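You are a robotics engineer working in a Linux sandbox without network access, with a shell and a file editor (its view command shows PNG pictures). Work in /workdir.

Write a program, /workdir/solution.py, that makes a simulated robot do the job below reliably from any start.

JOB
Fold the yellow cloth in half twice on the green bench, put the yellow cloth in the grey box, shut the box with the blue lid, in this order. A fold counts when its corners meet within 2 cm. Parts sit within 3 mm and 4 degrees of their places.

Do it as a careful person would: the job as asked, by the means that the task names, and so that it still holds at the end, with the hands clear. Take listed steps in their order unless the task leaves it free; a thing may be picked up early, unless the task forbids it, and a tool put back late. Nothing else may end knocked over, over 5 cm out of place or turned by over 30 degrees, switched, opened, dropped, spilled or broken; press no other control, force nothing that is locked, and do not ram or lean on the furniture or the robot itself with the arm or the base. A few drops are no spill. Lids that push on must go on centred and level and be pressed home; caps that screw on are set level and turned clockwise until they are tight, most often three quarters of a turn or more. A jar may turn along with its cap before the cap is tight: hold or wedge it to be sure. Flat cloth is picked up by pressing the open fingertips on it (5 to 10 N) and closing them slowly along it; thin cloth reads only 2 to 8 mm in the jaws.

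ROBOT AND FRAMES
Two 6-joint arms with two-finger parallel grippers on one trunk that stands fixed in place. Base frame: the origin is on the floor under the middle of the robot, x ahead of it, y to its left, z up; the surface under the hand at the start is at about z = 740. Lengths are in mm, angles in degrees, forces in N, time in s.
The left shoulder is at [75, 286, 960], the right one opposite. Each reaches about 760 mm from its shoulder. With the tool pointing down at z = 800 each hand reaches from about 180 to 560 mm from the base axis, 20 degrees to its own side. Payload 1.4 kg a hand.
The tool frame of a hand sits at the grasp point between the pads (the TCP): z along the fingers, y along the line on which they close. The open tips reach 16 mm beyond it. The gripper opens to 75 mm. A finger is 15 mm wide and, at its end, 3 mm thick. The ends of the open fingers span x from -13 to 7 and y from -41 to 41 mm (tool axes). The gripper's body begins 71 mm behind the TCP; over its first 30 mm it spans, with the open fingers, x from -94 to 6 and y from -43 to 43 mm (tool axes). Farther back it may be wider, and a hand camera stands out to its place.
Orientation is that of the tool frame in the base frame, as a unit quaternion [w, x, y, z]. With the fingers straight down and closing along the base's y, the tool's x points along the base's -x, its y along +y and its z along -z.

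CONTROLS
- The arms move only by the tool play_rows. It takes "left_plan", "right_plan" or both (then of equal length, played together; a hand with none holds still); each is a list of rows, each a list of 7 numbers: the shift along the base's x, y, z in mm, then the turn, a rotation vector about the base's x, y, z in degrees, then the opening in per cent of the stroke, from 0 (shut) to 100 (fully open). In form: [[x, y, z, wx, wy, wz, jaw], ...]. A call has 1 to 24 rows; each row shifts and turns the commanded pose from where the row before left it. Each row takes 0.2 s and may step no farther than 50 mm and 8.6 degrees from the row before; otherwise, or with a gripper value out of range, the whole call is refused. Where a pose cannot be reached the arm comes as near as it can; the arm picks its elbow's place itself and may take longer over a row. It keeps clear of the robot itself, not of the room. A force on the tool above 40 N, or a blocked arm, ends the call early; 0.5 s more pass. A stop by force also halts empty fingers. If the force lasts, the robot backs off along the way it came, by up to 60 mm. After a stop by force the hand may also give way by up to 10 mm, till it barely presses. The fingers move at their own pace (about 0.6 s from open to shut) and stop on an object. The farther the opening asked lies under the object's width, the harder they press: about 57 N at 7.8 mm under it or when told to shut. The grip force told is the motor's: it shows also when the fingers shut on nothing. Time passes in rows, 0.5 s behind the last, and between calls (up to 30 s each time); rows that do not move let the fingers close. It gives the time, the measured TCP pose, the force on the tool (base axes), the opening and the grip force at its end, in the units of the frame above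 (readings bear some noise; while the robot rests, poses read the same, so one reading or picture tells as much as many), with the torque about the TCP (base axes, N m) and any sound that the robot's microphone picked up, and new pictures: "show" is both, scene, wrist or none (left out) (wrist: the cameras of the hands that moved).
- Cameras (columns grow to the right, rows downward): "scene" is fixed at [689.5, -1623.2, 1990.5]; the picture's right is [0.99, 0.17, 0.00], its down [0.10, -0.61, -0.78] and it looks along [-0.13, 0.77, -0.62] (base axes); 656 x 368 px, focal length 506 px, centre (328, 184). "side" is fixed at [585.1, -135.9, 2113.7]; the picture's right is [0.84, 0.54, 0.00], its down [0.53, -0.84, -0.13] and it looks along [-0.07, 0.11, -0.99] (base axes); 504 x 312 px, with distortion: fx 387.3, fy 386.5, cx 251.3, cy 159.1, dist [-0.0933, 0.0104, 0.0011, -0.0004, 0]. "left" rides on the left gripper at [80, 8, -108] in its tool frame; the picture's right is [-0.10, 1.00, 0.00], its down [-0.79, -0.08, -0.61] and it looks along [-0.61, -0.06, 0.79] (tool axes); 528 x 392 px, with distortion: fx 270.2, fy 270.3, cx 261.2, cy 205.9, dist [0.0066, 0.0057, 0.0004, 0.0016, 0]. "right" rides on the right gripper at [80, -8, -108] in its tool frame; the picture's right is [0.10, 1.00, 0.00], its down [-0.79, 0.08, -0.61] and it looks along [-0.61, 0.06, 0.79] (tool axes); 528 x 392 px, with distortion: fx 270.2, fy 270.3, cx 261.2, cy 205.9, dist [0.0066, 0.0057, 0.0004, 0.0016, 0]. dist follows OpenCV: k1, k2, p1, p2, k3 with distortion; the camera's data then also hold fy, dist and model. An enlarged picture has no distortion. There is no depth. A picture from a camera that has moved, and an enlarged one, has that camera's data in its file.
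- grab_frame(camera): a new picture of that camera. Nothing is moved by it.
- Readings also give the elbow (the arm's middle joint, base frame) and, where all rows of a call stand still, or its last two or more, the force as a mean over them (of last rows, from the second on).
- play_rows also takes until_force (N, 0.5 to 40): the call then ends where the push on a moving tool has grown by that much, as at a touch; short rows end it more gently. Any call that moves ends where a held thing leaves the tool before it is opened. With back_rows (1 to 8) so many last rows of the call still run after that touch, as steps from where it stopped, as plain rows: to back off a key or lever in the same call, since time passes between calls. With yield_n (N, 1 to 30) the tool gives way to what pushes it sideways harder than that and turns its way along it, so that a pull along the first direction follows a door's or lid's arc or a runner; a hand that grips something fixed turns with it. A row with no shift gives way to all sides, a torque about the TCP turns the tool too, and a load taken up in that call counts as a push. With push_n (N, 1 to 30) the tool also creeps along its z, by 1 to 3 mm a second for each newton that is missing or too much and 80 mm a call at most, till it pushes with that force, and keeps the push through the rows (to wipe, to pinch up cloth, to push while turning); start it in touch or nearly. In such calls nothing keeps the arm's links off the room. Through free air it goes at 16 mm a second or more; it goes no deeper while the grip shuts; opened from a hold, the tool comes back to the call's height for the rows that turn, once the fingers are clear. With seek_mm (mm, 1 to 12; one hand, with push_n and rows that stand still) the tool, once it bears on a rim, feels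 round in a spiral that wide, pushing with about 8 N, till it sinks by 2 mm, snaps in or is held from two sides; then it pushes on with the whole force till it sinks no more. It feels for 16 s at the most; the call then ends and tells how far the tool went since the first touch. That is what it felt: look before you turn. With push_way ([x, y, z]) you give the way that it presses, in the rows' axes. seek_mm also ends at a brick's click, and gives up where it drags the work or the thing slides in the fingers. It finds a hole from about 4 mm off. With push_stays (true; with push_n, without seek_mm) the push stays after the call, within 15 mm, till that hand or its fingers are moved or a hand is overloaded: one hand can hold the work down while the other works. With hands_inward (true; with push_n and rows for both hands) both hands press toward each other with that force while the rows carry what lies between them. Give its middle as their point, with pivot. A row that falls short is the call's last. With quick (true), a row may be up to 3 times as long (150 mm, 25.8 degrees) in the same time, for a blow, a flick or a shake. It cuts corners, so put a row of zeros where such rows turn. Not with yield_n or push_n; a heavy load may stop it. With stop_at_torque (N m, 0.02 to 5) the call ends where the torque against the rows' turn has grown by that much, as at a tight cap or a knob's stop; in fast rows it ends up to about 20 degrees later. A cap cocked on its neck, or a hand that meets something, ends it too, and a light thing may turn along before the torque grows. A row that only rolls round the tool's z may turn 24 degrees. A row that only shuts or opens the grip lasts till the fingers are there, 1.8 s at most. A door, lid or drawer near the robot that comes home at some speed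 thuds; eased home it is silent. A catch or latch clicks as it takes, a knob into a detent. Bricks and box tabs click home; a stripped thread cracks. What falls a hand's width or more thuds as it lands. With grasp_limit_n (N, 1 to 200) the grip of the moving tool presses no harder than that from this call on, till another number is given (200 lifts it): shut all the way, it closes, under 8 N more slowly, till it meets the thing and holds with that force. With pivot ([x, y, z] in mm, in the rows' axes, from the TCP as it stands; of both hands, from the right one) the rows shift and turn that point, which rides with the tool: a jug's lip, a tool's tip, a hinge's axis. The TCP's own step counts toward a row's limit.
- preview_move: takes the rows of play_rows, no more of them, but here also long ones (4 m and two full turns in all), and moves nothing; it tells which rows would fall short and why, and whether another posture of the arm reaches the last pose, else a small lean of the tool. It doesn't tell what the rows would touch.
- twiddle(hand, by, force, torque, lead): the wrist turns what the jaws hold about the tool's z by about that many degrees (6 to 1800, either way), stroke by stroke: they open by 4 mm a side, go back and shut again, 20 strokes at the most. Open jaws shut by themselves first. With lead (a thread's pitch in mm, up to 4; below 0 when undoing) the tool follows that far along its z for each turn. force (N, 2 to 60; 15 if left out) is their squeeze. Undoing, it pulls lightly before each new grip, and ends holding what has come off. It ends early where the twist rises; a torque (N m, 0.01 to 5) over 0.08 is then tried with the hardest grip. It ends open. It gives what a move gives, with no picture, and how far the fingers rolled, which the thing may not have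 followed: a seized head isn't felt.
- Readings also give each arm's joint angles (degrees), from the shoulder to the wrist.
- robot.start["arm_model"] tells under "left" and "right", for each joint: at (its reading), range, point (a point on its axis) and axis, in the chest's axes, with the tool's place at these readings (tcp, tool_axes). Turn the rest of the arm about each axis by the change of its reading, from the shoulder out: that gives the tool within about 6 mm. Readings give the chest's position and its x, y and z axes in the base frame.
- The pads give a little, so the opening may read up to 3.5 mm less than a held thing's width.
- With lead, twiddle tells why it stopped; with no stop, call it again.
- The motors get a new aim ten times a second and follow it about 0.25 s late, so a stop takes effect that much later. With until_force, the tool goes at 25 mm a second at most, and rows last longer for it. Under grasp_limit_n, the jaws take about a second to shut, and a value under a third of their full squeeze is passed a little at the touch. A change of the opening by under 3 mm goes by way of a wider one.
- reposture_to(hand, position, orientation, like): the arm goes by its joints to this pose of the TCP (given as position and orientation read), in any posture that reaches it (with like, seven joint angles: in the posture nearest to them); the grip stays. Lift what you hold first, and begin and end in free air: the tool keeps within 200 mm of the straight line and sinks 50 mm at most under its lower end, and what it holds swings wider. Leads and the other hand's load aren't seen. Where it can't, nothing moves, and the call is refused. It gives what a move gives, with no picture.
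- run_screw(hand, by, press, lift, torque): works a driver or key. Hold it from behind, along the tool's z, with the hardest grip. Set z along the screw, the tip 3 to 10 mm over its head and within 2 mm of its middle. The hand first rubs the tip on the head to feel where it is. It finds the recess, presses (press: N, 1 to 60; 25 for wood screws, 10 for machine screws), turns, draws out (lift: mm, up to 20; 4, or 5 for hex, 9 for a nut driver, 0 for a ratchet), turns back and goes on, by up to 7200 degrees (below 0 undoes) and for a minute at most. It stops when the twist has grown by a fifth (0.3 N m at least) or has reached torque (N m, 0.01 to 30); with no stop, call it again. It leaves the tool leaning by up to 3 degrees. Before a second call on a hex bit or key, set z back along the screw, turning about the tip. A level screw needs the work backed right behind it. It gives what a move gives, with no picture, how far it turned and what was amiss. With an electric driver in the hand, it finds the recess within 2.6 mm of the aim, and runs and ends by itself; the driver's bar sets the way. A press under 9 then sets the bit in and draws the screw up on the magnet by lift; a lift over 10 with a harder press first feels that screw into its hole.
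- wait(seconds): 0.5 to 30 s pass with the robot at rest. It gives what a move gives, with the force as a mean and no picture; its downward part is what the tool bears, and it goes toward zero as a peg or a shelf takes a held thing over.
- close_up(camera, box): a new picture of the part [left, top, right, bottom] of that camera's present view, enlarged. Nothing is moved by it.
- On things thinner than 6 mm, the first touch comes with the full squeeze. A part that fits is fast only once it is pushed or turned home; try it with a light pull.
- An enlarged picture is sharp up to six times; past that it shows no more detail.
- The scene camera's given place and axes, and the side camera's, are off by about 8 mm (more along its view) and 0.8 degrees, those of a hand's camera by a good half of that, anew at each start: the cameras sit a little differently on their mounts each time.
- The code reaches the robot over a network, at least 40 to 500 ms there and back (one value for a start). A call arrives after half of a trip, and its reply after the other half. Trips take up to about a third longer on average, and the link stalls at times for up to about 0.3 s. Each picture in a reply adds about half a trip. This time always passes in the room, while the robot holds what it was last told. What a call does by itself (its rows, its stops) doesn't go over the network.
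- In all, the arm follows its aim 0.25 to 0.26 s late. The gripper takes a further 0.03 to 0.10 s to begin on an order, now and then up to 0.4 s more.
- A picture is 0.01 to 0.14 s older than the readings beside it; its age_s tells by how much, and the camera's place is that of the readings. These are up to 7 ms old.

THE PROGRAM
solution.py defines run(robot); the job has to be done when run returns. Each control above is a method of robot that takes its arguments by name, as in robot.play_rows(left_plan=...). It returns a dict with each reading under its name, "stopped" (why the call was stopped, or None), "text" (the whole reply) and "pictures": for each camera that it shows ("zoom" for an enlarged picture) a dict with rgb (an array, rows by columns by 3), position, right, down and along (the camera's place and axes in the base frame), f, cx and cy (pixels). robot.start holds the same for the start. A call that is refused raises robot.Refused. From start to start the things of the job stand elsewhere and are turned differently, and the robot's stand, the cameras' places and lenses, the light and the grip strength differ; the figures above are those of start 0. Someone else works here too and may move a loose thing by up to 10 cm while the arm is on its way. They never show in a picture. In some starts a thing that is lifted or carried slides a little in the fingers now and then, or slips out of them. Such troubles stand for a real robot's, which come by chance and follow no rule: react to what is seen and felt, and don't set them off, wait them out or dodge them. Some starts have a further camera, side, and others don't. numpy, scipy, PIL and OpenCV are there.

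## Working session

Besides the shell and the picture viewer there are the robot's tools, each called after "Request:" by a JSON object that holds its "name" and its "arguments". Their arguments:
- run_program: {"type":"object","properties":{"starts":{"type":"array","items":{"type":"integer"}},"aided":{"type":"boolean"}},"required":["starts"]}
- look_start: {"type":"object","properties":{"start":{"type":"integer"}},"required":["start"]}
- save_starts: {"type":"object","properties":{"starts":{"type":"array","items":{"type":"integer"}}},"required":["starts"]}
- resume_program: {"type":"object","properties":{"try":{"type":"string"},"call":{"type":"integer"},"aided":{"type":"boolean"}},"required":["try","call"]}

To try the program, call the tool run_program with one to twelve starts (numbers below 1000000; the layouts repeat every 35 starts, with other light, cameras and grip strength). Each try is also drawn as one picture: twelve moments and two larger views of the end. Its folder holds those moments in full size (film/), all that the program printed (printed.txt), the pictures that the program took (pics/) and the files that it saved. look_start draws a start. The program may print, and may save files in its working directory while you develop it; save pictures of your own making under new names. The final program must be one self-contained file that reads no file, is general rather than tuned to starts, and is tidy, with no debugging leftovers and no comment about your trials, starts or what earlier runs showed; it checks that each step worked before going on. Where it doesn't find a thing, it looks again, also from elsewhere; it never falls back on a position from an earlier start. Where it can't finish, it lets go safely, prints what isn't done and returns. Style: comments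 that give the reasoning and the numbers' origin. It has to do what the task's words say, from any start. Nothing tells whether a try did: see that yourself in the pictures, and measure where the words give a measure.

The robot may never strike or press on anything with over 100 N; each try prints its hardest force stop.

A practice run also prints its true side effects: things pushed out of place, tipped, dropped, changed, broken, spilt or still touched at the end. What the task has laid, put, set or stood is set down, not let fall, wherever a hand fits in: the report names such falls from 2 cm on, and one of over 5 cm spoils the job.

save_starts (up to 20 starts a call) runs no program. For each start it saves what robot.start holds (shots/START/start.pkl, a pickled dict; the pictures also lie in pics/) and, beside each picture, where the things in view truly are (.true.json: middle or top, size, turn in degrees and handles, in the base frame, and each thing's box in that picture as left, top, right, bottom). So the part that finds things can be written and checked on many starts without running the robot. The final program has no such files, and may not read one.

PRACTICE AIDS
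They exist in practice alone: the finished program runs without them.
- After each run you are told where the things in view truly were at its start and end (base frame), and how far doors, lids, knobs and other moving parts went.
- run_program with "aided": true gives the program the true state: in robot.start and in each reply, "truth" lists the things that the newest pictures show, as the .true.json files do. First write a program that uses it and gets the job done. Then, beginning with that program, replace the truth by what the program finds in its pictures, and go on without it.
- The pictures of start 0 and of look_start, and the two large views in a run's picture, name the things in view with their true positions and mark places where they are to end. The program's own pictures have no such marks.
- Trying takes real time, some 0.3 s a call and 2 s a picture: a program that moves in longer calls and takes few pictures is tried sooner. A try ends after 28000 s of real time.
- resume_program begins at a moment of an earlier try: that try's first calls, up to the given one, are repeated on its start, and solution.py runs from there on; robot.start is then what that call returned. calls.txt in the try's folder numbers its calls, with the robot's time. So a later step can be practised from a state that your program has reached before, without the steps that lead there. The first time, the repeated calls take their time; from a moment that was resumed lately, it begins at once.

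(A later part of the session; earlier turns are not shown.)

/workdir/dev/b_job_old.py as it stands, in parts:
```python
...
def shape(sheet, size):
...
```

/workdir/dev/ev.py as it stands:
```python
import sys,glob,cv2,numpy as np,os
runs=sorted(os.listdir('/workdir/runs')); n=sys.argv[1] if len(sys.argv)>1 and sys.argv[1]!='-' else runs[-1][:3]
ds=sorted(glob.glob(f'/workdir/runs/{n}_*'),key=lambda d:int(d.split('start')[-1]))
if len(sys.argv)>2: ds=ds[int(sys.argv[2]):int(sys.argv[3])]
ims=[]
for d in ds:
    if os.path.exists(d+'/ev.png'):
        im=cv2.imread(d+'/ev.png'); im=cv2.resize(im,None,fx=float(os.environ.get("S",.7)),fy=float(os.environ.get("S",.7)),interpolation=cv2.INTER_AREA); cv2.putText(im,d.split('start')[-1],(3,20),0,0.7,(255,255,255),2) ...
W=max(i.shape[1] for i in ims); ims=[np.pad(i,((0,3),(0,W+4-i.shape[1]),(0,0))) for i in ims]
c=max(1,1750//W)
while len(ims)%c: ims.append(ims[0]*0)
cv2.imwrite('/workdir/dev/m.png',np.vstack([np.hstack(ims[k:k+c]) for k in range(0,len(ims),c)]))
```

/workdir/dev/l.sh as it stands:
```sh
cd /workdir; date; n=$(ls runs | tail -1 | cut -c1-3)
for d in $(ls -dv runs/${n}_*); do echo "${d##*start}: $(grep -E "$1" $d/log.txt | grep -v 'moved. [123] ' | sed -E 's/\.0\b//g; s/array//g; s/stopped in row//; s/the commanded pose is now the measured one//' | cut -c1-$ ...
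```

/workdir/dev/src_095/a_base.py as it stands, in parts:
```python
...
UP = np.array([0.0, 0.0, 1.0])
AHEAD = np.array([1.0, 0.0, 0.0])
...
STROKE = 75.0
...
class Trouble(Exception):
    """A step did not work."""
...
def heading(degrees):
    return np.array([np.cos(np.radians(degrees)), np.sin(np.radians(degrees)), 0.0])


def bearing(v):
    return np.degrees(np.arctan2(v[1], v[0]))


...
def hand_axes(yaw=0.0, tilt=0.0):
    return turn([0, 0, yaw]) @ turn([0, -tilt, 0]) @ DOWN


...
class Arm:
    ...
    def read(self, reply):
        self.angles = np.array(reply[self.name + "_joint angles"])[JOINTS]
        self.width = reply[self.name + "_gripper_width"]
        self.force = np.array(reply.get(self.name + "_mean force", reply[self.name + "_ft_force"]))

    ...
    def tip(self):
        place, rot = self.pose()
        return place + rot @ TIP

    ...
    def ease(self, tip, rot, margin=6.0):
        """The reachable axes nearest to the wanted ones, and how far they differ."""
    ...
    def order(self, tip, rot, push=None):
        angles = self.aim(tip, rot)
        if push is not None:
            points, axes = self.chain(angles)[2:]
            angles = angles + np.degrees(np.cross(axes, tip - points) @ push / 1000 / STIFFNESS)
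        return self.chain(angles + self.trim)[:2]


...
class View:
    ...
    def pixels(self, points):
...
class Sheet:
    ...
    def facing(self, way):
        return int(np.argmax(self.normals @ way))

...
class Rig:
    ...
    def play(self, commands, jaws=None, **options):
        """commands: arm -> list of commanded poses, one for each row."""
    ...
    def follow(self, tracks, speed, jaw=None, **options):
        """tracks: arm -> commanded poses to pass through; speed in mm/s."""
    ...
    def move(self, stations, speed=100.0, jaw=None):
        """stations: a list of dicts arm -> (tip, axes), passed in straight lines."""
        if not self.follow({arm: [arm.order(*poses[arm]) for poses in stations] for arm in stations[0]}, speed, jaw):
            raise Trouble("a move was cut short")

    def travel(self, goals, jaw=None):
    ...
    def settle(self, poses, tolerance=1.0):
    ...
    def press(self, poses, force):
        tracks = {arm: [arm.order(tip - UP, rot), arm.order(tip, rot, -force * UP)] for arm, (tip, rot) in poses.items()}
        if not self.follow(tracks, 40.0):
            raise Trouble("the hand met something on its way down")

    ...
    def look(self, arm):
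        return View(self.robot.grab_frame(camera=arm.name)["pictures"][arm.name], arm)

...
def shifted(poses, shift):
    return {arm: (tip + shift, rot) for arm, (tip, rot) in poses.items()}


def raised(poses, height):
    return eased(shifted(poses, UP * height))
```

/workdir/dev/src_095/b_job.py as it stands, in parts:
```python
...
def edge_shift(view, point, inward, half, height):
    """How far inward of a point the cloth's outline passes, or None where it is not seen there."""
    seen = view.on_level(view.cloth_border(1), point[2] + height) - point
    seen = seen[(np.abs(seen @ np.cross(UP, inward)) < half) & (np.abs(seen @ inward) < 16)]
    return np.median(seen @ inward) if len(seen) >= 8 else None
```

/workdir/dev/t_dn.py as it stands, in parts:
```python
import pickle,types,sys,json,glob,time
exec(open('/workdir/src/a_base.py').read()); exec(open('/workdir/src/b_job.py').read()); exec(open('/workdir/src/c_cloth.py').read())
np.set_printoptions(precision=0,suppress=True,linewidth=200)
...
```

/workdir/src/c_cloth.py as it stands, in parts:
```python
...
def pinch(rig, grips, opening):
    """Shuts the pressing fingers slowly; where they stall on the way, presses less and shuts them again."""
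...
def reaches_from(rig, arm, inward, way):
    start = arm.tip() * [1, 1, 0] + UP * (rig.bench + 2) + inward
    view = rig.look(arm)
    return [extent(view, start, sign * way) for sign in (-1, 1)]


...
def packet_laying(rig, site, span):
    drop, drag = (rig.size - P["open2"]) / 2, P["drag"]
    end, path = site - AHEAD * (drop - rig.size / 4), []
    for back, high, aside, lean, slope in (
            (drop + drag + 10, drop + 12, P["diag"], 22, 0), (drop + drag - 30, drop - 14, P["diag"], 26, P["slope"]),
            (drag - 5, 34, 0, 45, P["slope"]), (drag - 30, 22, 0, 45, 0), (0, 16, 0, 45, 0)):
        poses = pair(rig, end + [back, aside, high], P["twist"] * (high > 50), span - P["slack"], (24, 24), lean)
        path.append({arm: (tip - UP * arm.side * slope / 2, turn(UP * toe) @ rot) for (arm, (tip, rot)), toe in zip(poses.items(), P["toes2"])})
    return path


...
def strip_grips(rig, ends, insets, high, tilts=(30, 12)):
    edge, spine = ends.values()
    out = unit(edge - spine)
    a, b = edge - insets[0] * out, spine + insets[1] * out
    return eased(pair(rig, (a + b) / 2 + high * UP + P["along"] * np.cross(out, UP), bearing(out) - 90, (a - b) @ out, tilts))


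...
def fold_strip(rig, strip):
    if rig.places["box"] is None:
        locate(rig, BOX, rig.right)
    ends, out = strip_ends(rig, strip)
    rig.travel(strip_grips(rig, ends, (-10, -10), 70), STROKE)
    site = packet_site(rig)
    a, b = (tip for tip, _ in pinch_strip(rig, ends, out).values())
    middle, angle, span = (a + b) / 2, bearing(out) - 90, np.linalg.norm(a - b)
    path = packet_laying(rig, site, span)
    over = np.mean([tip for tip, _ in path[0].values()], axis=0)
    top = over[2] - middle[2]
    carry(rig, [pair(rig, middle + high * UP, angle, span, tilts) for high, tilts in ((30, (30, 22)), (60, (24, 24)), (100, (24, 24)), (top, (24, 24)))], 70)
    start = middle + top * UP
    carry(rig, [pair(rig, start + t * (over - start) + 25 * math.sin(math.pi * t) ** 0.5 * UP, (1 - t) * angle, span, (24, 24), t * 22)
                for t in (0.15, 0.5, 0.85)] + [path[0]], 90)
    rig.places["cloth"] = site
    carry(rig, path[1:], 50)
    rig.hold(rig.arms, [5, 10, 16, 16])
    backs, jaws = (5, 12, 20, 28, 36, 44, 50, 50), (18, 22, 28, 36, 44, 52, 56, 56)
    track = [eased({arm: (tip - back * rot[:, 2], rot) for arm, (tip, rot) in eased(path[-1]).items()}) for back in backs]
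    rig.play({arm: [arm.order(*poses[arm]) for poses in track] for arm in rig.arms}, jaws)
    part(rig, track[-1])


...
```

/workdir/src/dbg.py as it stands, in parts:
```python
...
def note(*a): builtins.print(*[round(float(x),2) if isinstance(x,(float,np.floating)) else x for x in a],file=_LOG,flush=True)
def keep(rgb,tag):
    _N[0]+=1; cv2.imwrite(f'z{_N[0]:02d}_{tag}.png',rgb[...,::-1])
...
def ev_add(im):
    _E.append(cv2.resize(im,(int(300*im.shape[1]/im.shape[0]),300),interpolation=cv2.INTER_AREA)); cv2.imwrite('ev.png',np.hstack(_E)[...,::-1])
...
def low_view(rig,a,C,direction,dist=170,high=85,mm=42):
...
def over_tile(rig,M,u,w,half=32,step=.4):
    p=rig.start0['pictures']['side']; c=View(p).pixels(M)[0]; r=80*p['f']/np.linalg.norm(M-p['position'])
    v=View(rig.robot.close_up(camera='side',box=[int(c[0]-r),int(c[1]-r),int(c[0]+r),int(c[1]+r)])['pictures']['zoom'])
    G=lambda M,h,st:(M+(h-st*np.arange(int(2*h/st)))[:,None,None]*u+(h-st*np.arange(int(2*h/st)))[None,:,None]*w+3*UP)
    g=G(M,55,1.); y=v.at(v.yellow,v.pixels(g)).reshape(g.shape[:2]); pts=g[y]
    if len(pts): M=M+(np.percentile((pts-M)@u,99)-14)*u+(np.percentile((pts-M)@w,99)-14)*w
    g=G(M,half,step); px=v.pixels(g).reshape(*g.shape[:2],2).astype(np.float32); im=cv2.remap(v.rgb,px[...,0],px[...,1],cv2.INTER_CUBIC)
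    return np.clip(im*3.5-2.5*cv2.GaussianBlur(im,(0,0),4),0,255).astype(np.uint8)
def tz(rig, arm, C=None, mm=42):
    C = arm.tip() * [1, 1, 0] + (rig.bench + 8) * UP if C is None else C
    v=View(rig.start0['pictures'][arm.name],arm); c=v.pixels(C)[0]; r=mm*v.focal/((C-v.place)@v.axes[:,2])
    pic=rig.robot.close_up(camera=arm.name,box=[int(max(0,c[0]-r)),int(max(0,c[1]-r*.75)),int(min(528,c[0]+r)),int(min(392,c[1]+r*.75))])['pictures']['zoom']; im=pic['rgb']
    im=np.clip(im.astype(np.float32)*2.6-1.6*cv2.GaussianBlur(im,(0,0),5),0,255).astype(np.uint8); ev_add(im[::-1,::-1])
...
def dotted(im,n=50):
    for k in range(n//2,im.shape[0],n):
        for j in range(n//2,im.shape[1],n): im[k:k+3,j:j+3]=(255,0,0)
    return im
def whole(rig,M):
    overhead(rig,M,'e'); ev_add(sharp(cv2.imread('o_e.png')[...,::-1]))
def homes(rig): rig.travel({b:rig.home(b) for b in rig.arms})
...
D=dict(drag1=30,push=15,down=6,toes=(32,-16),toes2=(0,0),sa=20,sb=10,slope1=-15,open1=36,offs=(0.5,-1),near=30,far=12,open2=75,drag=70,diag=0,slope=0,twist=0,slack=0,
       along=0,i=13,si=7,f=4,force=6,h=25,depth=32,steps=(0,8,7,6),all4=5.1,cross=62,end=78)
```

```bash
cd /workdir; cat > dev/e.py <<'E'
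def let_go(rig): raise Done
D.update(ex=12,i=8,si=7,pt=(30,12),ct=24,g=70,a=15,b=62,d=18,pf=4,single=0)
_fs=fold_sheet
def fold_sheet(rig,sheet):
    P['offs']=(0.5-P['ex']/2,-1-P['ex']/2); _fs(rig,sheet)
def margin(view,point,inward):
    along=np.cross(UP,inward); depth=np.arange(-4,36,.5); across=np.arange(-20,20.1,2)
    grid=point+3*UP+depth[:,None,None]*inward+across[None,:,None]*along
    shade=view.at(view.rgb.astype(np.float32)[...,0],view.pixels(grid).reshape(len(depth),len(across),2),1)
    best=(0,0)
    for slant in np.arange(-.15,.16,.05):
        prof=np.mean([np.interp(depth+slant*a,depth,shade[:,k]) for k,a in enumerate(across)],0)
        dip=(np.minimum(prof[:-10],prof[10:])-prof[5:-5])/np.median(prof)
        dip[depth[5:-5]<2.5]=0
        best=max(best,(dip.max(),depth[5:-5][dip.argmax()]))
    note('margin',best[0],best[1])
    return best[1] if best[0]>.04 else 3
def pinch_strip(rig, ends, out):
    left, right = ends; T=P['pt']
    near = strip_grips(rig, ends, (-6, -4), 26)
    rig.move([near], 80)
    rig.settle(near, 2)
    for arm, inward in zip(ends, (-out, out)):
        view=rig.look(arm)
        shift = edge_shift(view, ends[arm], inward, 25, 1)
        if shift is None:
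            raise Trouble("the cloth has been moved")
        ends[arm] = ends[arm] + shift * inward
        if arm is left: m=margin(view,ends[arm],inward); keep(view.rgb,'margin')
    insets = m+P["i"], P["si"]
    grips = strip_grips(rig, ends, insets, 1,T)
    note('span',np.linalg.norm(ends[left]-ends[right]),np.linalg.norm(grips[left][0] - grips[right][0]))
    if np.linalg.norm(grips[left][0] - grips[right][0])<124 and T[0]<34: T=P['pt']=(34,18); P['ct']=28; grips = strip_grips(rig, ends, insets, 1,T)
    rig.move([shifted(grips, 9 * UP)], 60)
    rig.settle(shifted(grips, 9 * UP))
    rig.press({left: grips[left]}, P["f"])
    rig.press({right: grips[right]}, P["force"])
    pinch(rig, {right: grips[right]}, STROKE)
    span = np.linalg.norm(grips[left][0] - grips[right][0])
    slack = span - math.sqrt(span ** 2 - (STROKE / 2) ** 2 - P["h"] ** 2)
    rig.move([{right: strip_grips(rig, ends, (0, P["si"] + inward), high, (30, tilt))[right]}
              for inward, high, tilt in ((3, 1, T[1]+2), (slack, P["h"], P['ct']))], 40)
    tz(rig, left, ends[left] -12*out+ 8 * UP, 50)
    pinch(rig, {left: grips[left]}, STROKE)
    tz(rig, left, left.tip() + 15 * out, 50)
    flaps = [length for length in reaches_from(rig, left, -30 * out, np.cross(out, UP)) if length is not None]
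    note("extents", flaps, left.width, right.width)
    if not (1.5 < left.width < 14 and 1.5 < right.width < 14): raise Trouble("the fingers did not get both layers")
    rig.move([{left: grips[left]}], 40)
    return grips
import inspect as _i
_src=open(__file__).read() if '__file__' in globals() else ''
def strip_pic(rig,s):
    k=s.facing(heading(135)); w=s.normals[k]; al=np.cross(w,UP); homes(rig)
    a=over_tile(rig,s.corners[k]-10*al-10*w,al,w,24,.32); b=over_tile(rig,s.corners[(k+1)%4]+10*al-10*w,-al,w,24,.32)
    ev_add(np.vstack([a,b[::-1]]))
def packet_pic(rig,s):
    C=max(s.corners,key=lambda p:p@[1,1,0])-[10,10,0]; homes(rig); whole(rig,s.middle)
    ev_add(dotted(over_tile(rig,C,AHEAD,heading(90),30,.2)))
def pull_back(rig,s):
    arm=rig.right; k=int(np.argmax((s.corners-s.middle)@heading(45))); way=bearing(s.normals[k]+s.normals[k-1])-45
    g=heading(way+P['g']); mover=s.corners[k]-P['a']*heading(way)-P['b']*heading(way+90)+8*UP; d=P['d']
    rot=arm.ease(mover,hand_axes(way+P['g']-90,8))[0]
    if P['single']:
        at={arm:(mover,rot)}; rig.travel(raised(at,70),8); rig.move([shifted(at,9*UP)],70); rig.settle(shifted(at,9*UP)); rig.press(at,P['pf']); t0=arm.tip()
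        rig.follow({arm:[arm.order(mover-d*g,rot,-P['pf']*UP-2*g)]},25); note('pulled',(t0-arm.tip())@g,t0[2]-rig.bench)
    else:
        at=lambda jaw:{arm:(mover-(STROKE-jaw/2)*g,rot)}
        rig.travel(raised(at(75),70),75); rig.move([shifted(at(75),9*UP)],70); rig.settle(shifted(at(75),9*UP)); rig.press(at(75),P['pf']); t0=arm.tip()
        jaws=list(np.linspace(75,75-d,6)[1:]); jaws+=jaws[-1:]*2
        rig.play({arm:[arm.order(*at(j)[arm],-P['pf']*UP-2*g) for j in jaws]},jaws); note('pulled',(t0-arm.tip())@g+(75-arm.width)/2,arm.width,t0[2]-rig.bench)
    arm.trim=np.zeros(6); here={arm:(arm.tip(),rot)}
    rig.move([shifted(here,8*UP),raised(here,50)],40)
def stage(rig,n,s):
    if n==1: strip_pic(rig,s)
    if n==2:
        packet_pic(rig,s); pull_back(rig,s); rig.robot.wait(seconds=5); packet_pic(rig,s)
        low_view(rig,rig.left,max(s.corners,key=lambda p:p@[1,1,0])-[5,15,0],-100,150,85,36)
        raise Done
E
sed -i '/^import inspect as _i/d;/^_src=/d' dev/e.py
python3 - <<'E'
s=open('/workdir/src/c_cloth.py').read()
s=s.replace('span - P["slack"], (24, 24), lean)','span - P["slack"], (P["ct"], P["ct"]), lean)').replace('((30, (30, 22)), (60, (24, 24)), (100, (24, 24)), (top, (24, 24)))','((30, (P["pt"][0], P["ct"])), (60, (P["ct"], P["ct"])), (100, (P["ct"], P["ct"])), (top, (P["ct"], P["ct"])))').replace('(1 - t) * angle, span, (24, 24), t * 22)','(1 - t) * angle, span, (P["ct"], P["ct"]), t * 22)')
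open('/workdir/src/c_cloth.py','w').write(s)
E
grep -n '24, 24' src/c_cloth.py
bash dev/x.sh dev/e.py "{1:dict(ex=8),2:dict(ex=8,single=1),3:dict(ex=12,g=45,a=45,b=45),4:dict(ex=12),8:dict(ex=12,single=1,a=25,b=90),9:dict(ex=15,g=45,a=45,b=45),10:dict(ex=8,si=26,pt=(36,24),ct=31),12:dict(ex=12,si=26,pt=(36,24),ct=31,single=1,g=45,a=60,b=60),13:dict(ex=12,si=26,pt=(36,24),ct=31,g=45,a=45,b=45),14:dict(ex=15,si=26,pt=(36,24),ct=31),22:dict(ex=0,a=12,b=55,g=80),23:dict(ex=0,single=1,g=60,a=30,b=85)}"
```

```text
53:    return next((np.array(tilts, float) for tilts in ((15, 15), (24, 15), (15, 24), (24, 24))
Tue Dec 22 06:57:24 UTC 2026
```

Request:
{"name": "run_program", "arguments": {"starts": [1,2,3,4,8,9,10,12,13,14,22,23], "aided": true}}

```text
start 1: the program ran to its end; ended at 164 s after 104 calls; force stops 0; side effects: none; picture: runs/096_start1/film.png
truly, at the start (base frame, mm): yellow cloth middle [479.0, -72.0, 741.0]; green bench top [599.0, -50.0, 740.0], turned -90.0 degrees; box top [450.0, -370.0, 744.0], turned -90.0 degrees; blue lid middle [436.0, 246.0, 758.0], turned 1.0 degrees; grey box middle [450.0, -370.0, 762.0], turned -90.0 degrees
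truly, at the end (base frame, mm): yellow cloth middle [447.0, -7.0, 745.0]; green bench top [599.0, -50.0, 740.0], turned -90.0 degrees; box top [450.0, -370.0, 744.0], turned -90.0 degrees; blue lid middle [436.0, 246.0, 758.0], turned 1.0 degrees; grey box middle [450.0, -370.0, 762.0], turned -90.0 degrees

start 2: the program ran to its end; ended at 163 s after 101 calls; force stops 0; side effects: none; picture: runs/096_start2/film.png
truly, at the start (base frame, mm): yellow cloth middle [447.0, -26.0, 741.0]; green bench top [549.0, -50.0, 740.0], turned -90.0 degrees; box top [400.0, -370.0, 744.0], turned -90.0 degrees; blue lid middle [412.0, 326.0, 758.0], turned -103.0 degrees; grey box middle [400.0, -370.0, 762.0], turned -90.0 degrees
truly, at the end (base frame, mm): yellow cloth middle [440.0, -24.0, 746.0]; green bench top [549.0, -50.0, 740.0], turned -90.0 degrees; box top [400.0, -370.0, 744.0], turned -90.0 degrees; blue lid middle [412.0, 326.0, 758.0], turned -103.0 degrees; grey box middle [400.0, -370.0, 762.0], turned -90.0 degrees

start 3: the program ran to its end; ended at 207 s after 73 calls; force stops 0; side effects: gc cloth is still touched; picture: runs/096_start3/film.png
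truly, at the start (base frame, mm): yellow cloth middle [392.0, 21.0, 741.0]; green bench top [549.0, 0.0, 740.0], turned -90.0 degrees; box top [400.0, -320.0, 744.0], turned -90.0 degrees; blue lid middle [432.0, 356.0, 758.0], turned 54.0 degrees; grey box middle [400.0, -320.0, 762.0], turned -90.0 degrees
truly, at the end (base frame, mm): yellow cloth middle [432.0, 7.0, 748.0]; green bench top [549.0, 0.0, 740.0], turned -90.0 degrees; box top [400.0, -320.0, 744.0], turned -90.0 degrees; blue lid middle [432.0, 356.0, 758.0], turned 54.0 degrees; grey box middle [400.0, -320.0, 762.0], turned -90.0 degrees
fold: the fingers did not get both layers

start 4: the program ran to its end; ended at 166 s after 100 calls; force stops 0; side effects: none; picture: runs/096_start4/film.png
truly, at the start (base frame, mm): yellow cloth middle [375.0, 2.0, 741.0]; green bench top [549.0, 0.0, 740.0], turned -90.0 degrees; box top [400.0, -320.0, 744.0], turned -90.0 degrees; blue lid middle [519.0, 420.0, 758.0], turned 106.0 degrees; grey box middle [400.0, -320.0, 762.0], turned -90.0 degrees
truly, at the end (base frame, mm): yellow cloth middle [434.0, 29.0, 746.0]; green bench top [549.0, 0.0, 740.0], turned -90.0 degrees; box top [400.0, -320.0, 744.0], turned -90.0 degrees; blue lid middle [519.0, 420.0, 758.0], turned 106.0 degrees; grey box middle [400.0, -320.0, 762.0], turned -90.0 degrees

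start 8: the program ran to its end; ended at 174 s after 99 calls; force stops 0; side effects: none; picture: runs/096_start8/film.png
truly, at the start (base frame, mm): yellow cloth middle [514.0, -42.0, 741.0]; green bench top [649.0, -50.0, 740.0], turned -90.0 degrees; box top [500.0, -370.0, 744.0], turned -90.0 degrees; blue lid middle [570.0, 317.0, 758.0], turned 94.0 degrees; grey box middle [500.0, -370.0, 762.0], turned -90.0 degrees
truly, at the end (base frame, mm): yellow cloth middle [466.0, -33.0, 745.0]; green bench top [649.0, -50.0, 740.0], turned -90.0 degrees; box top [500.0, -370.0, 744.0], turned -90.0 degrees; blue lid middle [570.0, 317.0, 758.0], turned 94.0 degrees; grey box middle [500.0, -370.0, 762.0], turned -90.0 degrees

start 9: the program ran to its end; ended at 152 s after 98 calls; force stops 0; side effects: none; picture: runs/096_start9/film.png
truly, at the start (base frame, mm): yellow cloth middle [396.0, -46.0, 741.0]; green bench top [549.0, 0.0, 740.0], turned -90.0 degrees; box top [400.0, -320.0, 744.0], turned -90.0 degrees; blue lid middle [459.0, 301.0, 758.0], turned -161.0 degrees; grey box middle [400.0, -320.0, 762.0], turned -90.0 degrees
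truly, at the end (base frame, mm): yellow cloth middle [442.0, 10.0, 745.0]; green bench top [549.0, 0.0, 740.0], turned -90.0 degrees; box top [400.0, -320.0, 744.0], turned -90.0 degrees; blue lid middle [459.0, 301.0, 758.0], turned -161.0 degrees; grey box middle [400.0, -320.0, 762.0], turned -90.0 degrees

start 10: the program ran to its end; ended at 187 s after 100 calls; force stops 0; side effects: none; picture: runs/096_start10/film.png
truly, at the start (base frame, mm): yellow cloth middle [380.0, -56.0, 741.0]; green bench top [549.0, -50.0, 740.0], turned -90.0 degrees; box top [400.0, -370.0, 744.0], turned -90.0 degrees; blue lid middle [454.0, 301.0, 758.0], turned 178.0 degrees; grey box middle [400.0, -370.0, 762.0], turned -90.0 degrees
truly, at the end (base frame, mm): yellow cloth middle [449.0, -41.0, 747.0]; green bench top [549.0, -50.0, 740.0], turned -90.0 degrees; box top [400.0, -370.0, 744.0], turned -90.0 degrees; blue lid middle [454.0, 301.0, 758.0], turned 178.0 degrees; grey box middle [400.0, -370.0, 762.0], turned -90.0 degrees

start 12: the program ran to its end; ended at 172 s after 101 calls; force stops 0; side effects: none; picture: runs/096_start12/film.png
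truly, at the start (base frame, mm): yellow cloth middle [458.0, -19.0, 741.0]; green bench top [599.0, 0.0, 740.0], turned -90.0 degrees; box top [450.0, -320.0, 744.0], turned -90.0 degrees; blue lid middle [472.0, 371.0, 758.0], turned 111.0 degrees; grey box middle [450.0, -320.0, 762.0], turned -90.0 degrees
truly, at the end (base frame, mm): yellow cloth middle [414.0, -10.0, 745.0]; green bench top [599.0, 0.0, 740.0], turned -90.0 degrees; box top [450.0, -320.0, 744.0], turned -90.0 degrees; blue lid middle [472.0, 371.0, 758.0], turned 111.0 degrees; grey box middle [450.0, -320.0, 762.0], turned -90.0 degrees

start 13: the program ran to its end; ended at 86 s after 60 calls; force stops 0; side effects: none; picture: runs/096_start13/film.png
truly, at the start (base frame, mm): yellow cloth middle [426.0, -17.0, 741.0]; green bench top [599.0, 0.0, 740.0], turned -90.0 degrees; box top [450.0, -320.0, 744.0], turned -90.0 degrees; blue lid middle [504.0, 355.0, 758.0], turned 124.0 degrees; grey box middle [450.0, -320.0, 762.0], turned -90.0 degrees
truly, at the end (base frame, mm): yellow cloth middle [423.0, 8.0, 743.0]; green bench top [599.0, 0.0, 740.0], turned -90.0 degrees; box top [450.0, -320.0, 744.0], turned -90.0 degrees; blue lid middle [504.0, 355.0, 758.0], turned 124.0 degrees; grey box middle [450.0, -320.0, 762.0], turned -90.0 degrees
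fold: the cloth has been moved

start 14: the program ran to its end; ended at 101 s after 72 calls; force stops 0; side effects: gc cloth is still touched; picture: runs/096_start14/film.png
truly, at the start (base frame, mm): yellow cloth middle [416.0, -40.0, 741.0]; green bench top [549.0, -50.0, 740.0], turned -90.0 degrees; box top [400.0, -370.0, 744.0], turned -90.0 degrees; blue lid middle [440.0, 389.0, 758.0], turned -97.0 degrees; grey box middle [400.0, -370.0, 762.0], turned -90.0 degrees
truly, at the end (base frame, mm): yellow cloth middle [428.0, 9.0, 746.0]; green bench top [549.0, -50.0, 740.0], turned -90.0 degrees; box top [400.0, -370.0, 744.0], turned -90.0 degrees; blue lid middle [440.0, 389.0, 758.0], turned -97.0 degrees; grey box middle [400.0, -370.0, 762.0], turned -90.0 degrees
fold: the fingers did not get both layers

start 22: the program ran to its end; ended at 178 s after 99 calls; force stops 0; side effects: none; picture: runs/096_start22/film.png
truly, at the start (base frame, mm): yellow cloth middle [412.0, -37.0, 741.0]; green bench top [549.0, -50.0, 740.0], turned -90.0 degrees; box top [400.0, -370.0, 744.0], turned -90.0 degrees; blue lid middle [371.0, 266.0, 758.0], turned 139.0 degrees; grey box middle [400.0, -370.0, 762.0], turned -90.0 degrees
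truly, at the end (base frame, mm): yellow cloth middle [450.0, -27.0, 747.0]; green bench top [549.0, -50.0, 740.0], turned -90.0 degrees; box top [400.0, -370.0, 744.0], turned -90.0 degrees; blue lid middle [371.0, 266.0, 758.0], turned 139.0 degrees; grey box middle [400.0, -370.0, 762.0], turned -90.0 degrees

start 23: the program ran to its end; ended at 186 s after 99 calls; force stops 0; side effects: none; picture: runs/096_start23/film.png
truly, at the start (base frame, mm): yellow cloth middle [369.0, -37.0, 741.0]; green bench top [549.0, -50.0, 740.0], turned -90.0 degrees; box top [400.0, -370.0, 744.0], turned -90.0 degrees; blue lid middle [507.0, 324.0, 758.0], turned 144.0 degrees; grey box middle [400.0, -370.0, 762.0], turned -90.0 degrees
truly, at the end (base frame, mm): yellow cloth middle [449.0, -39.0, 746.0]; green bench top [549.0, -50.0, 740.0], turned -90.0 degrees; box top [400.0, -370.0, 744.0], turned -90.0 degrees; blue lid middle [507.0, 324.0, 758.0], turned 144.0 degrees; grey box middle [400.0, -370.0, 762.0], turned -90.0 degrees
```

```bash
cd /workdir; W=100 bash dev/l.sh 'VAR|TROUBLE|^extents|^margin|^span|STOPPED|^stalled|^pulled' | cut -c1-420; S=.7 python3 dev/ev.py - 0 12
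```

```text
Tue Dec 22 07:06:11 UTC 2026
1: VAR {'ex': 8}|STOPPED 44.8 [' 6 (right hand): the held thing left the tool; '] [5, 6.2]|margin 0.15 8.5|span 147.45 123.95|extents [126, 116] 4 2.6|pulled 19.93 56.4 10.8|
2: VAR {'ex': 8, 'single': 1}|STOPPED 52.6 [' 6 (right hand): the held thing left the tool; '] [4.9, 5.3]|margin 0.06 9|span 142.74 118.74|extents [124, 113] 3.1 3|pulled 16.84 6.37|
3: VAR {'ex': 12, 'g': 45, 'a': 45, 'b': 45}|margin 0.18 26|span 130.42 89.42|STOPPED 101.3 [' 10 (right hand): the held thing left the tool; '] [20.6]|stalled [50.7]|extents [137] 44.4 2|TROUBLE fold the fingers did not get both layers|
4: VAR {'ex': 12}|margin 0.15 11.5|span 143.9 117.4|extents [125, 114] 3.7 5.1|pulled 23.7 56.8 8.57|
8: VAR {'ex': 12, 'single': 1, 'a': 25, 'b': 90}|margin 0.15 5.5|span 145.14 124.64|extents [113, 117] 6.3 3.3|pulled 17.35 5.39|
9: VAR {'ex': 15, 'g': 45, 'a': 45, 'b': 45}|margin 0.24 26|span 150.71 109.71|extents [116, 119] 3.6 3.4|pulled 21.87 56.9 7.47|
10: VAR {'ex': 8, 'si': 26, 'pt': (36, 24), 'ct': 31}|margin 0.12 8|span 142.44 100.44|extents [121, 114] 3.7 2.8|pulled 24.7 54.9 7.8|
12: VAR {'ex': 12, 'si': 26, 'pt': (36, 24), 'ct': 31, 'single': 1, 'g': 45, 'a': 60, 'b': 60}|STOPPED 43.1 [' 6 (right hand): the held thing left the tool; '] [5.7, 4.7]|margin 0 0|span 147.14 110.14|extents [125, 116] 3.5 3|pulled 17.13 3.73|
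13: VAR {'ex': 12, 'si': 26, 'pt': (36, 24), 'ct': 31, 'g': 45, 'a': 45, 'b': 45}|STOPPED 48 [' 6 (left hand): the held thing left the tool; '] [5.9, 5.6]|margin 0.02 5.5|TROUBLE fold the cloth has been moved|
14: VAR {'ex': 15, 'si': 26, 'pt': (36, 24), 'ct': 31}|margin 0.1 25|span 144.05 85.05|STOPPED 86.5 [' 4 (right hand): the held thing left the tool; '] [53.6]|stalled [52.8]|extents [148, 148] 52.8 2.8|TROUBLE fold the fingers did not get both layers|
22: VAR {'ex': 0, 'a': 12, 'b': 55, 'g': 80}|margin 0.14 4.5|span 142.84 123.34|extents [124, 123] 3.3 3.8|pulled 19.5 57.1 9.02|
23: VAR {'ex': 0, 'single': 1, 'g': 60, 'a': 30, 'b': 85}|margin 0.11 5|span 143.4 123.4|extents [123, 121] 3.6 3|pulled 18.4 5.03|
```

View /workdir/dev/m.png

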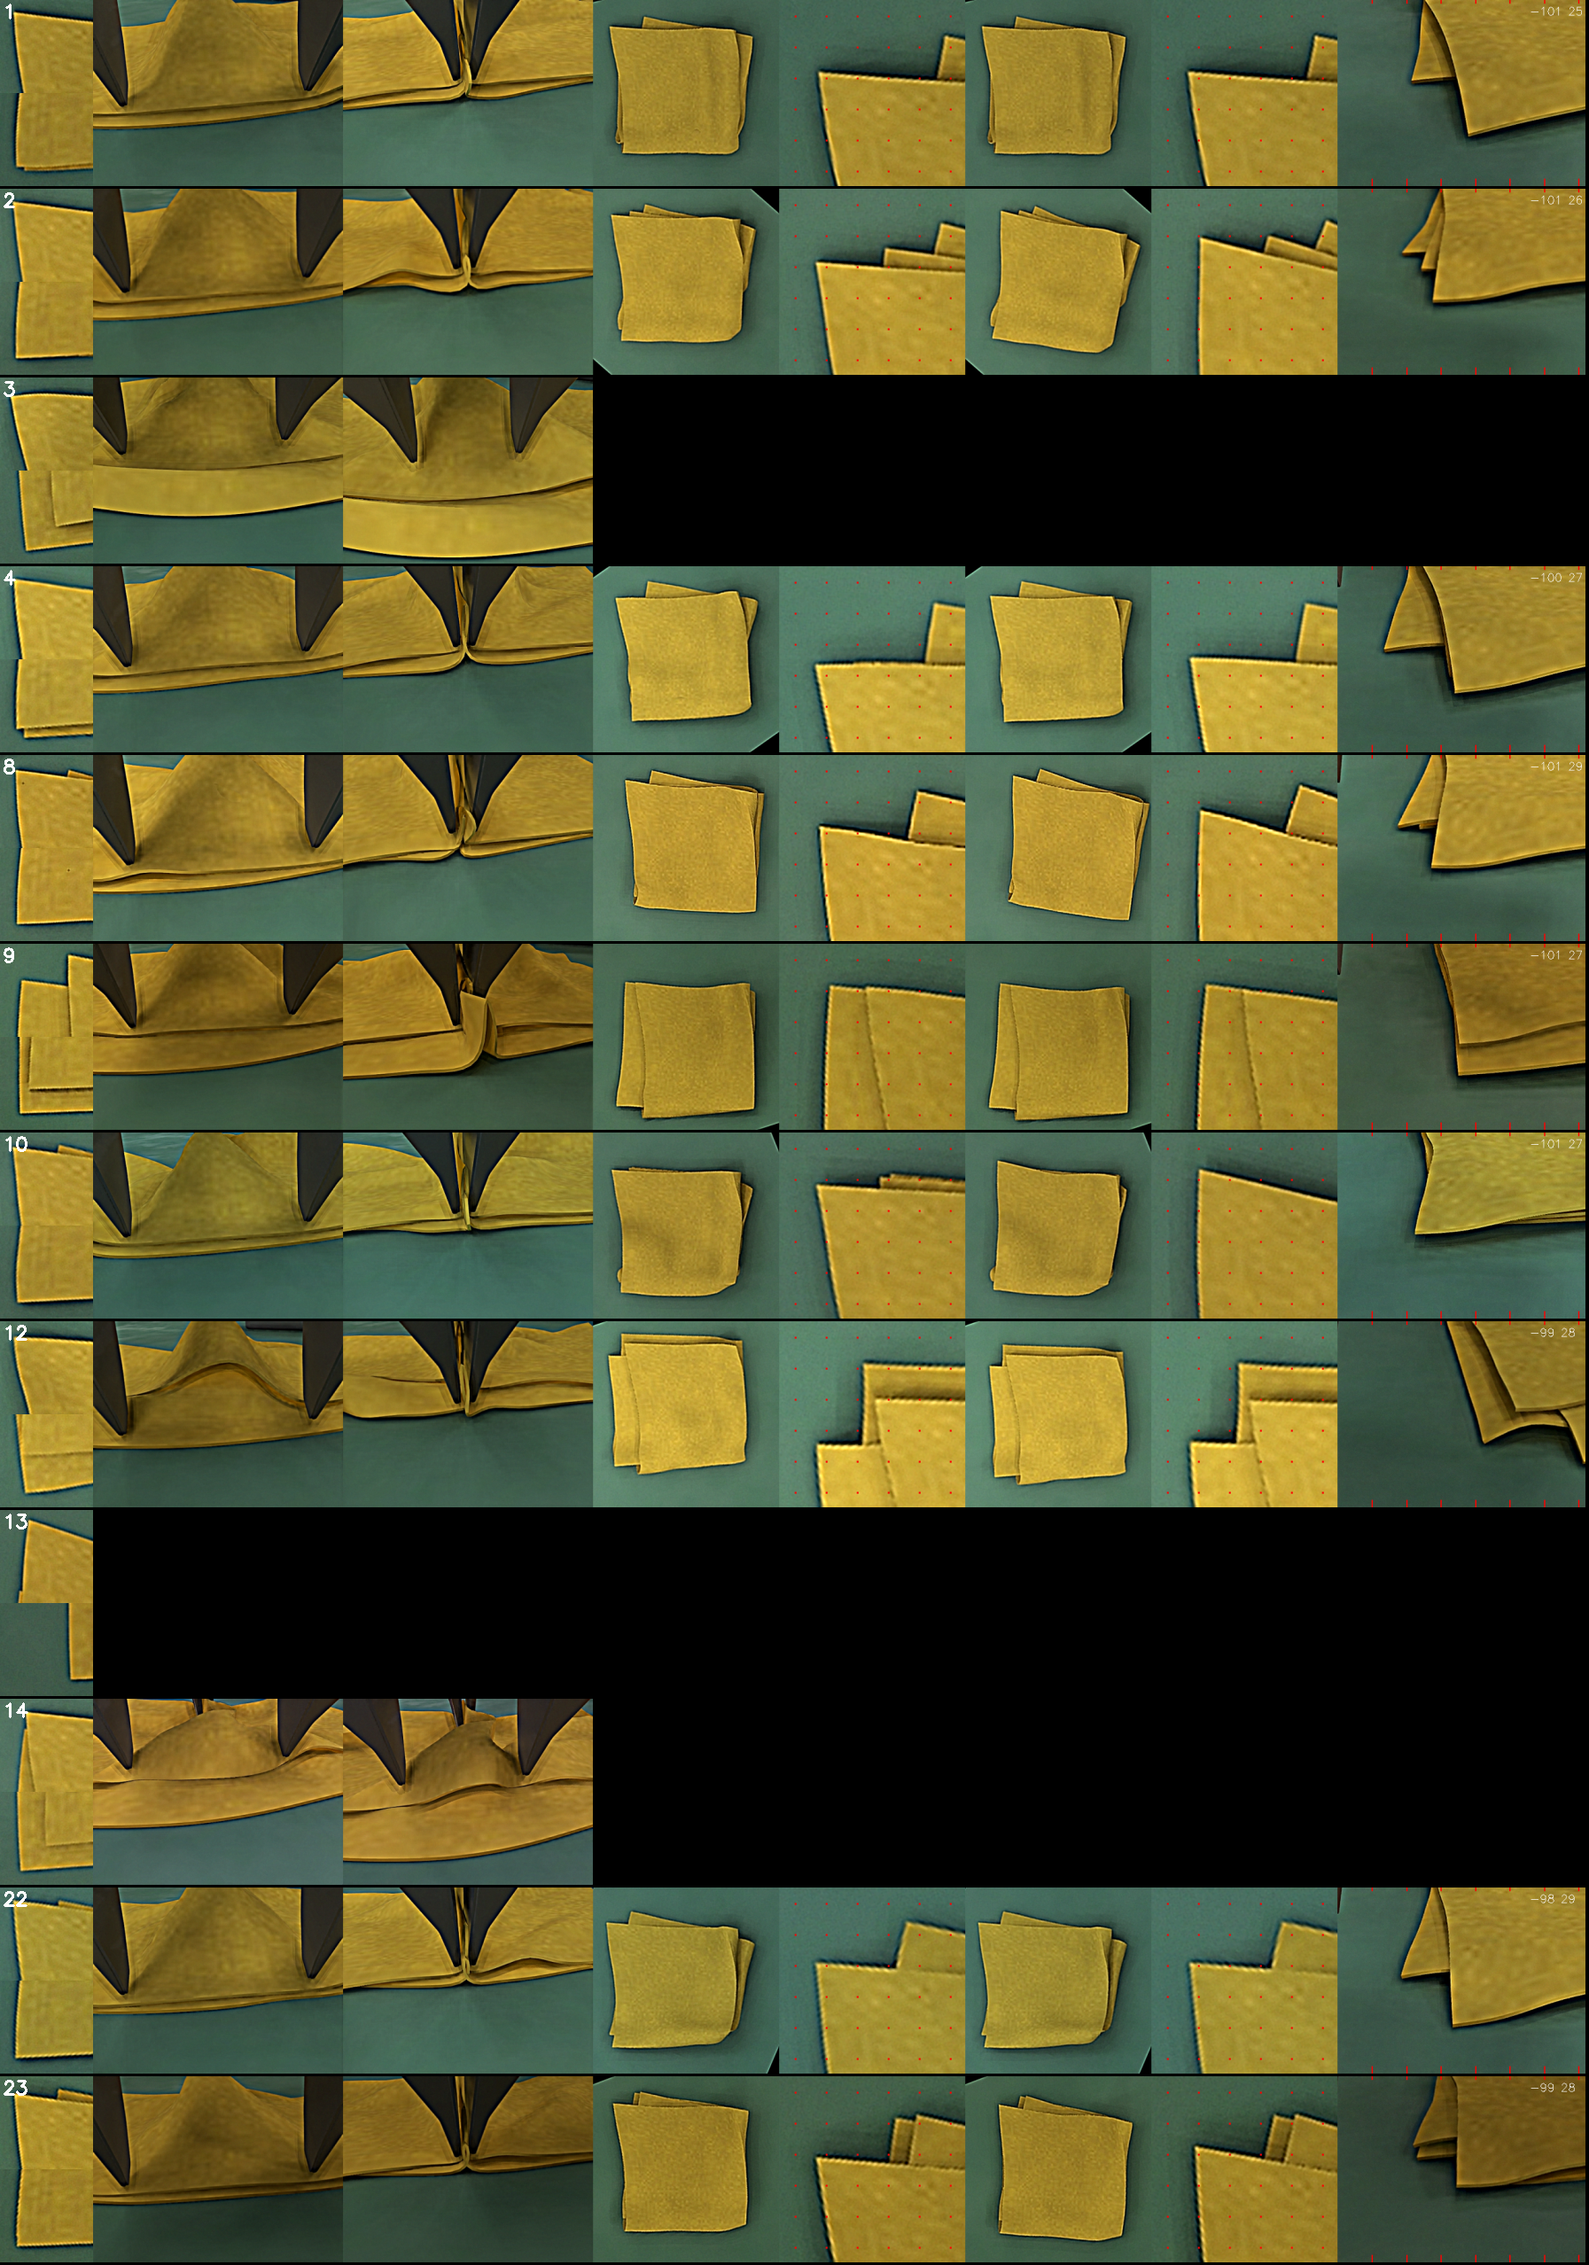

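```bash
cd /workdir; python3 - <<'E'
import cv2,numpy as np,glob
ims=[]
for s in (3,9,12,13,14):
  col=[]
  for f in ('z01_inspect_l','z02_inspect_r'):
    im=cv2.imread(f'/workdir/runs/096_start{s}/{f}.png')[30:410,30:410]
    im=np.clip(im*3.-2.*cv2.GaussianBlur(im,(0,0),3),0,255).astype(np.uint8)
    cv2.putText(im,str(s),(3,20),0,.7,(255,255,255),2); col.append(im)
  ims.append(np.vstack(col))
a=np.hstack(ims); e=cv2.imread('/workdir/runs/096_start9/ev.png')[:,950:]; e=cv2.resize(e,(1900,int(300*1900/e.shape[1])))
cv2.imwrite('/workdir/dev/m.png',np.vstack([a,e]))
E
grep -h "^extent \|^inspect" runs/096_start{3,9,12,13,14,4,8,1}/log.txt | cut -c1-200
```

```text
extent [107.0, None, 127.0, 125.0] [7.6, 2.4]
inspect [[257.0, -42.0], [363.0, -144.0], [579.0, 62.0], [492.0, 162.0]] [147.5 298.6 132.5 311.3]
extent [106.0, None, 128.0, None] [1.6, 1.8]
inspect [[256.0, -72.0], [361.0, -168.0], [570.0, 48.0], [455.0, 153.0]] [142.8 301.  155.9 300.2]
inspect [[374.0, -58.0], [525.0, -64.0], [526.0, 92.0], [381.0, 101.0]] [151.2 156.4 145.9 159.8]
extent [104.0, None, 131.0, 123.0] [2.0, 1.9]
inspect [[258.0, -42.0], [362.0, -147.0], [577.0, 59.0], [506.0, 156.0]] [148.5 298.  120.7 317.7]
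inspect [[358.0, -72.0], [506.0, -73.0], [506.0, 70.0], [358.0, 82.0]] [147.7 143.  148.8 153.6]
extent [103.0, 133.0, 130.0, 127.0] [2.4, 1.8]
inspect [[286.0, -85.0], [374.0, -161.0], [581.0, 68.0], [486.0, 178.0]] [116.6 308.  145.3 330.2]
extent [108.0, None, 129.0, 128.0] [1.9, 1.7]
inspect [[261.0, -38.0], [367.0, -142.0], [581.0, 57.0], [495.0, 166.0]] [148.2 292.3 139.2 311.3]
extent [106.0, 128.0, 126.0, 125.0] [1.9, 1.6]
inspect [[274.0, -41.0], [374.0, -146.0], [582.0, 68.0], [492.0, 172.0]] [144.9 298.2 137.9 305.1]
inspect [[368.0, -38.0], [505.0, -46.0], [503.0, 119.0], [354.0, 97.0]] [137.2 165.2 150.5 135.1]
extent [125.0, 127.0, 127.0, 124.0] [2.0, 7.9]
inspect [[300.0, -48.0], [411.0, -144.0], [602.0, 81.0], [487.0, 187.0]] [146.2 294.5 156.4 300.2]
inspect [[396.0, -95.0], [548.0, -108.0], [546.0, 58.0], [404.0, 48.0]] [152.3 166.7 142.4 143.5]
extent [106.0, 127.0, 132.0, 134.0] [1.9, 2.1]
inspect [[256.0, -108.0], [351.0, -210.0], [572.0, -10.0], [476.0, 103.0]] [138.6 298.2 148.3 304.3]
inspect [[375.0, -71.0], [519.0, -92.0], [526.0, 76.0], [379.0, 68.0]] [144.9 168.6 147.1 139. ]
```

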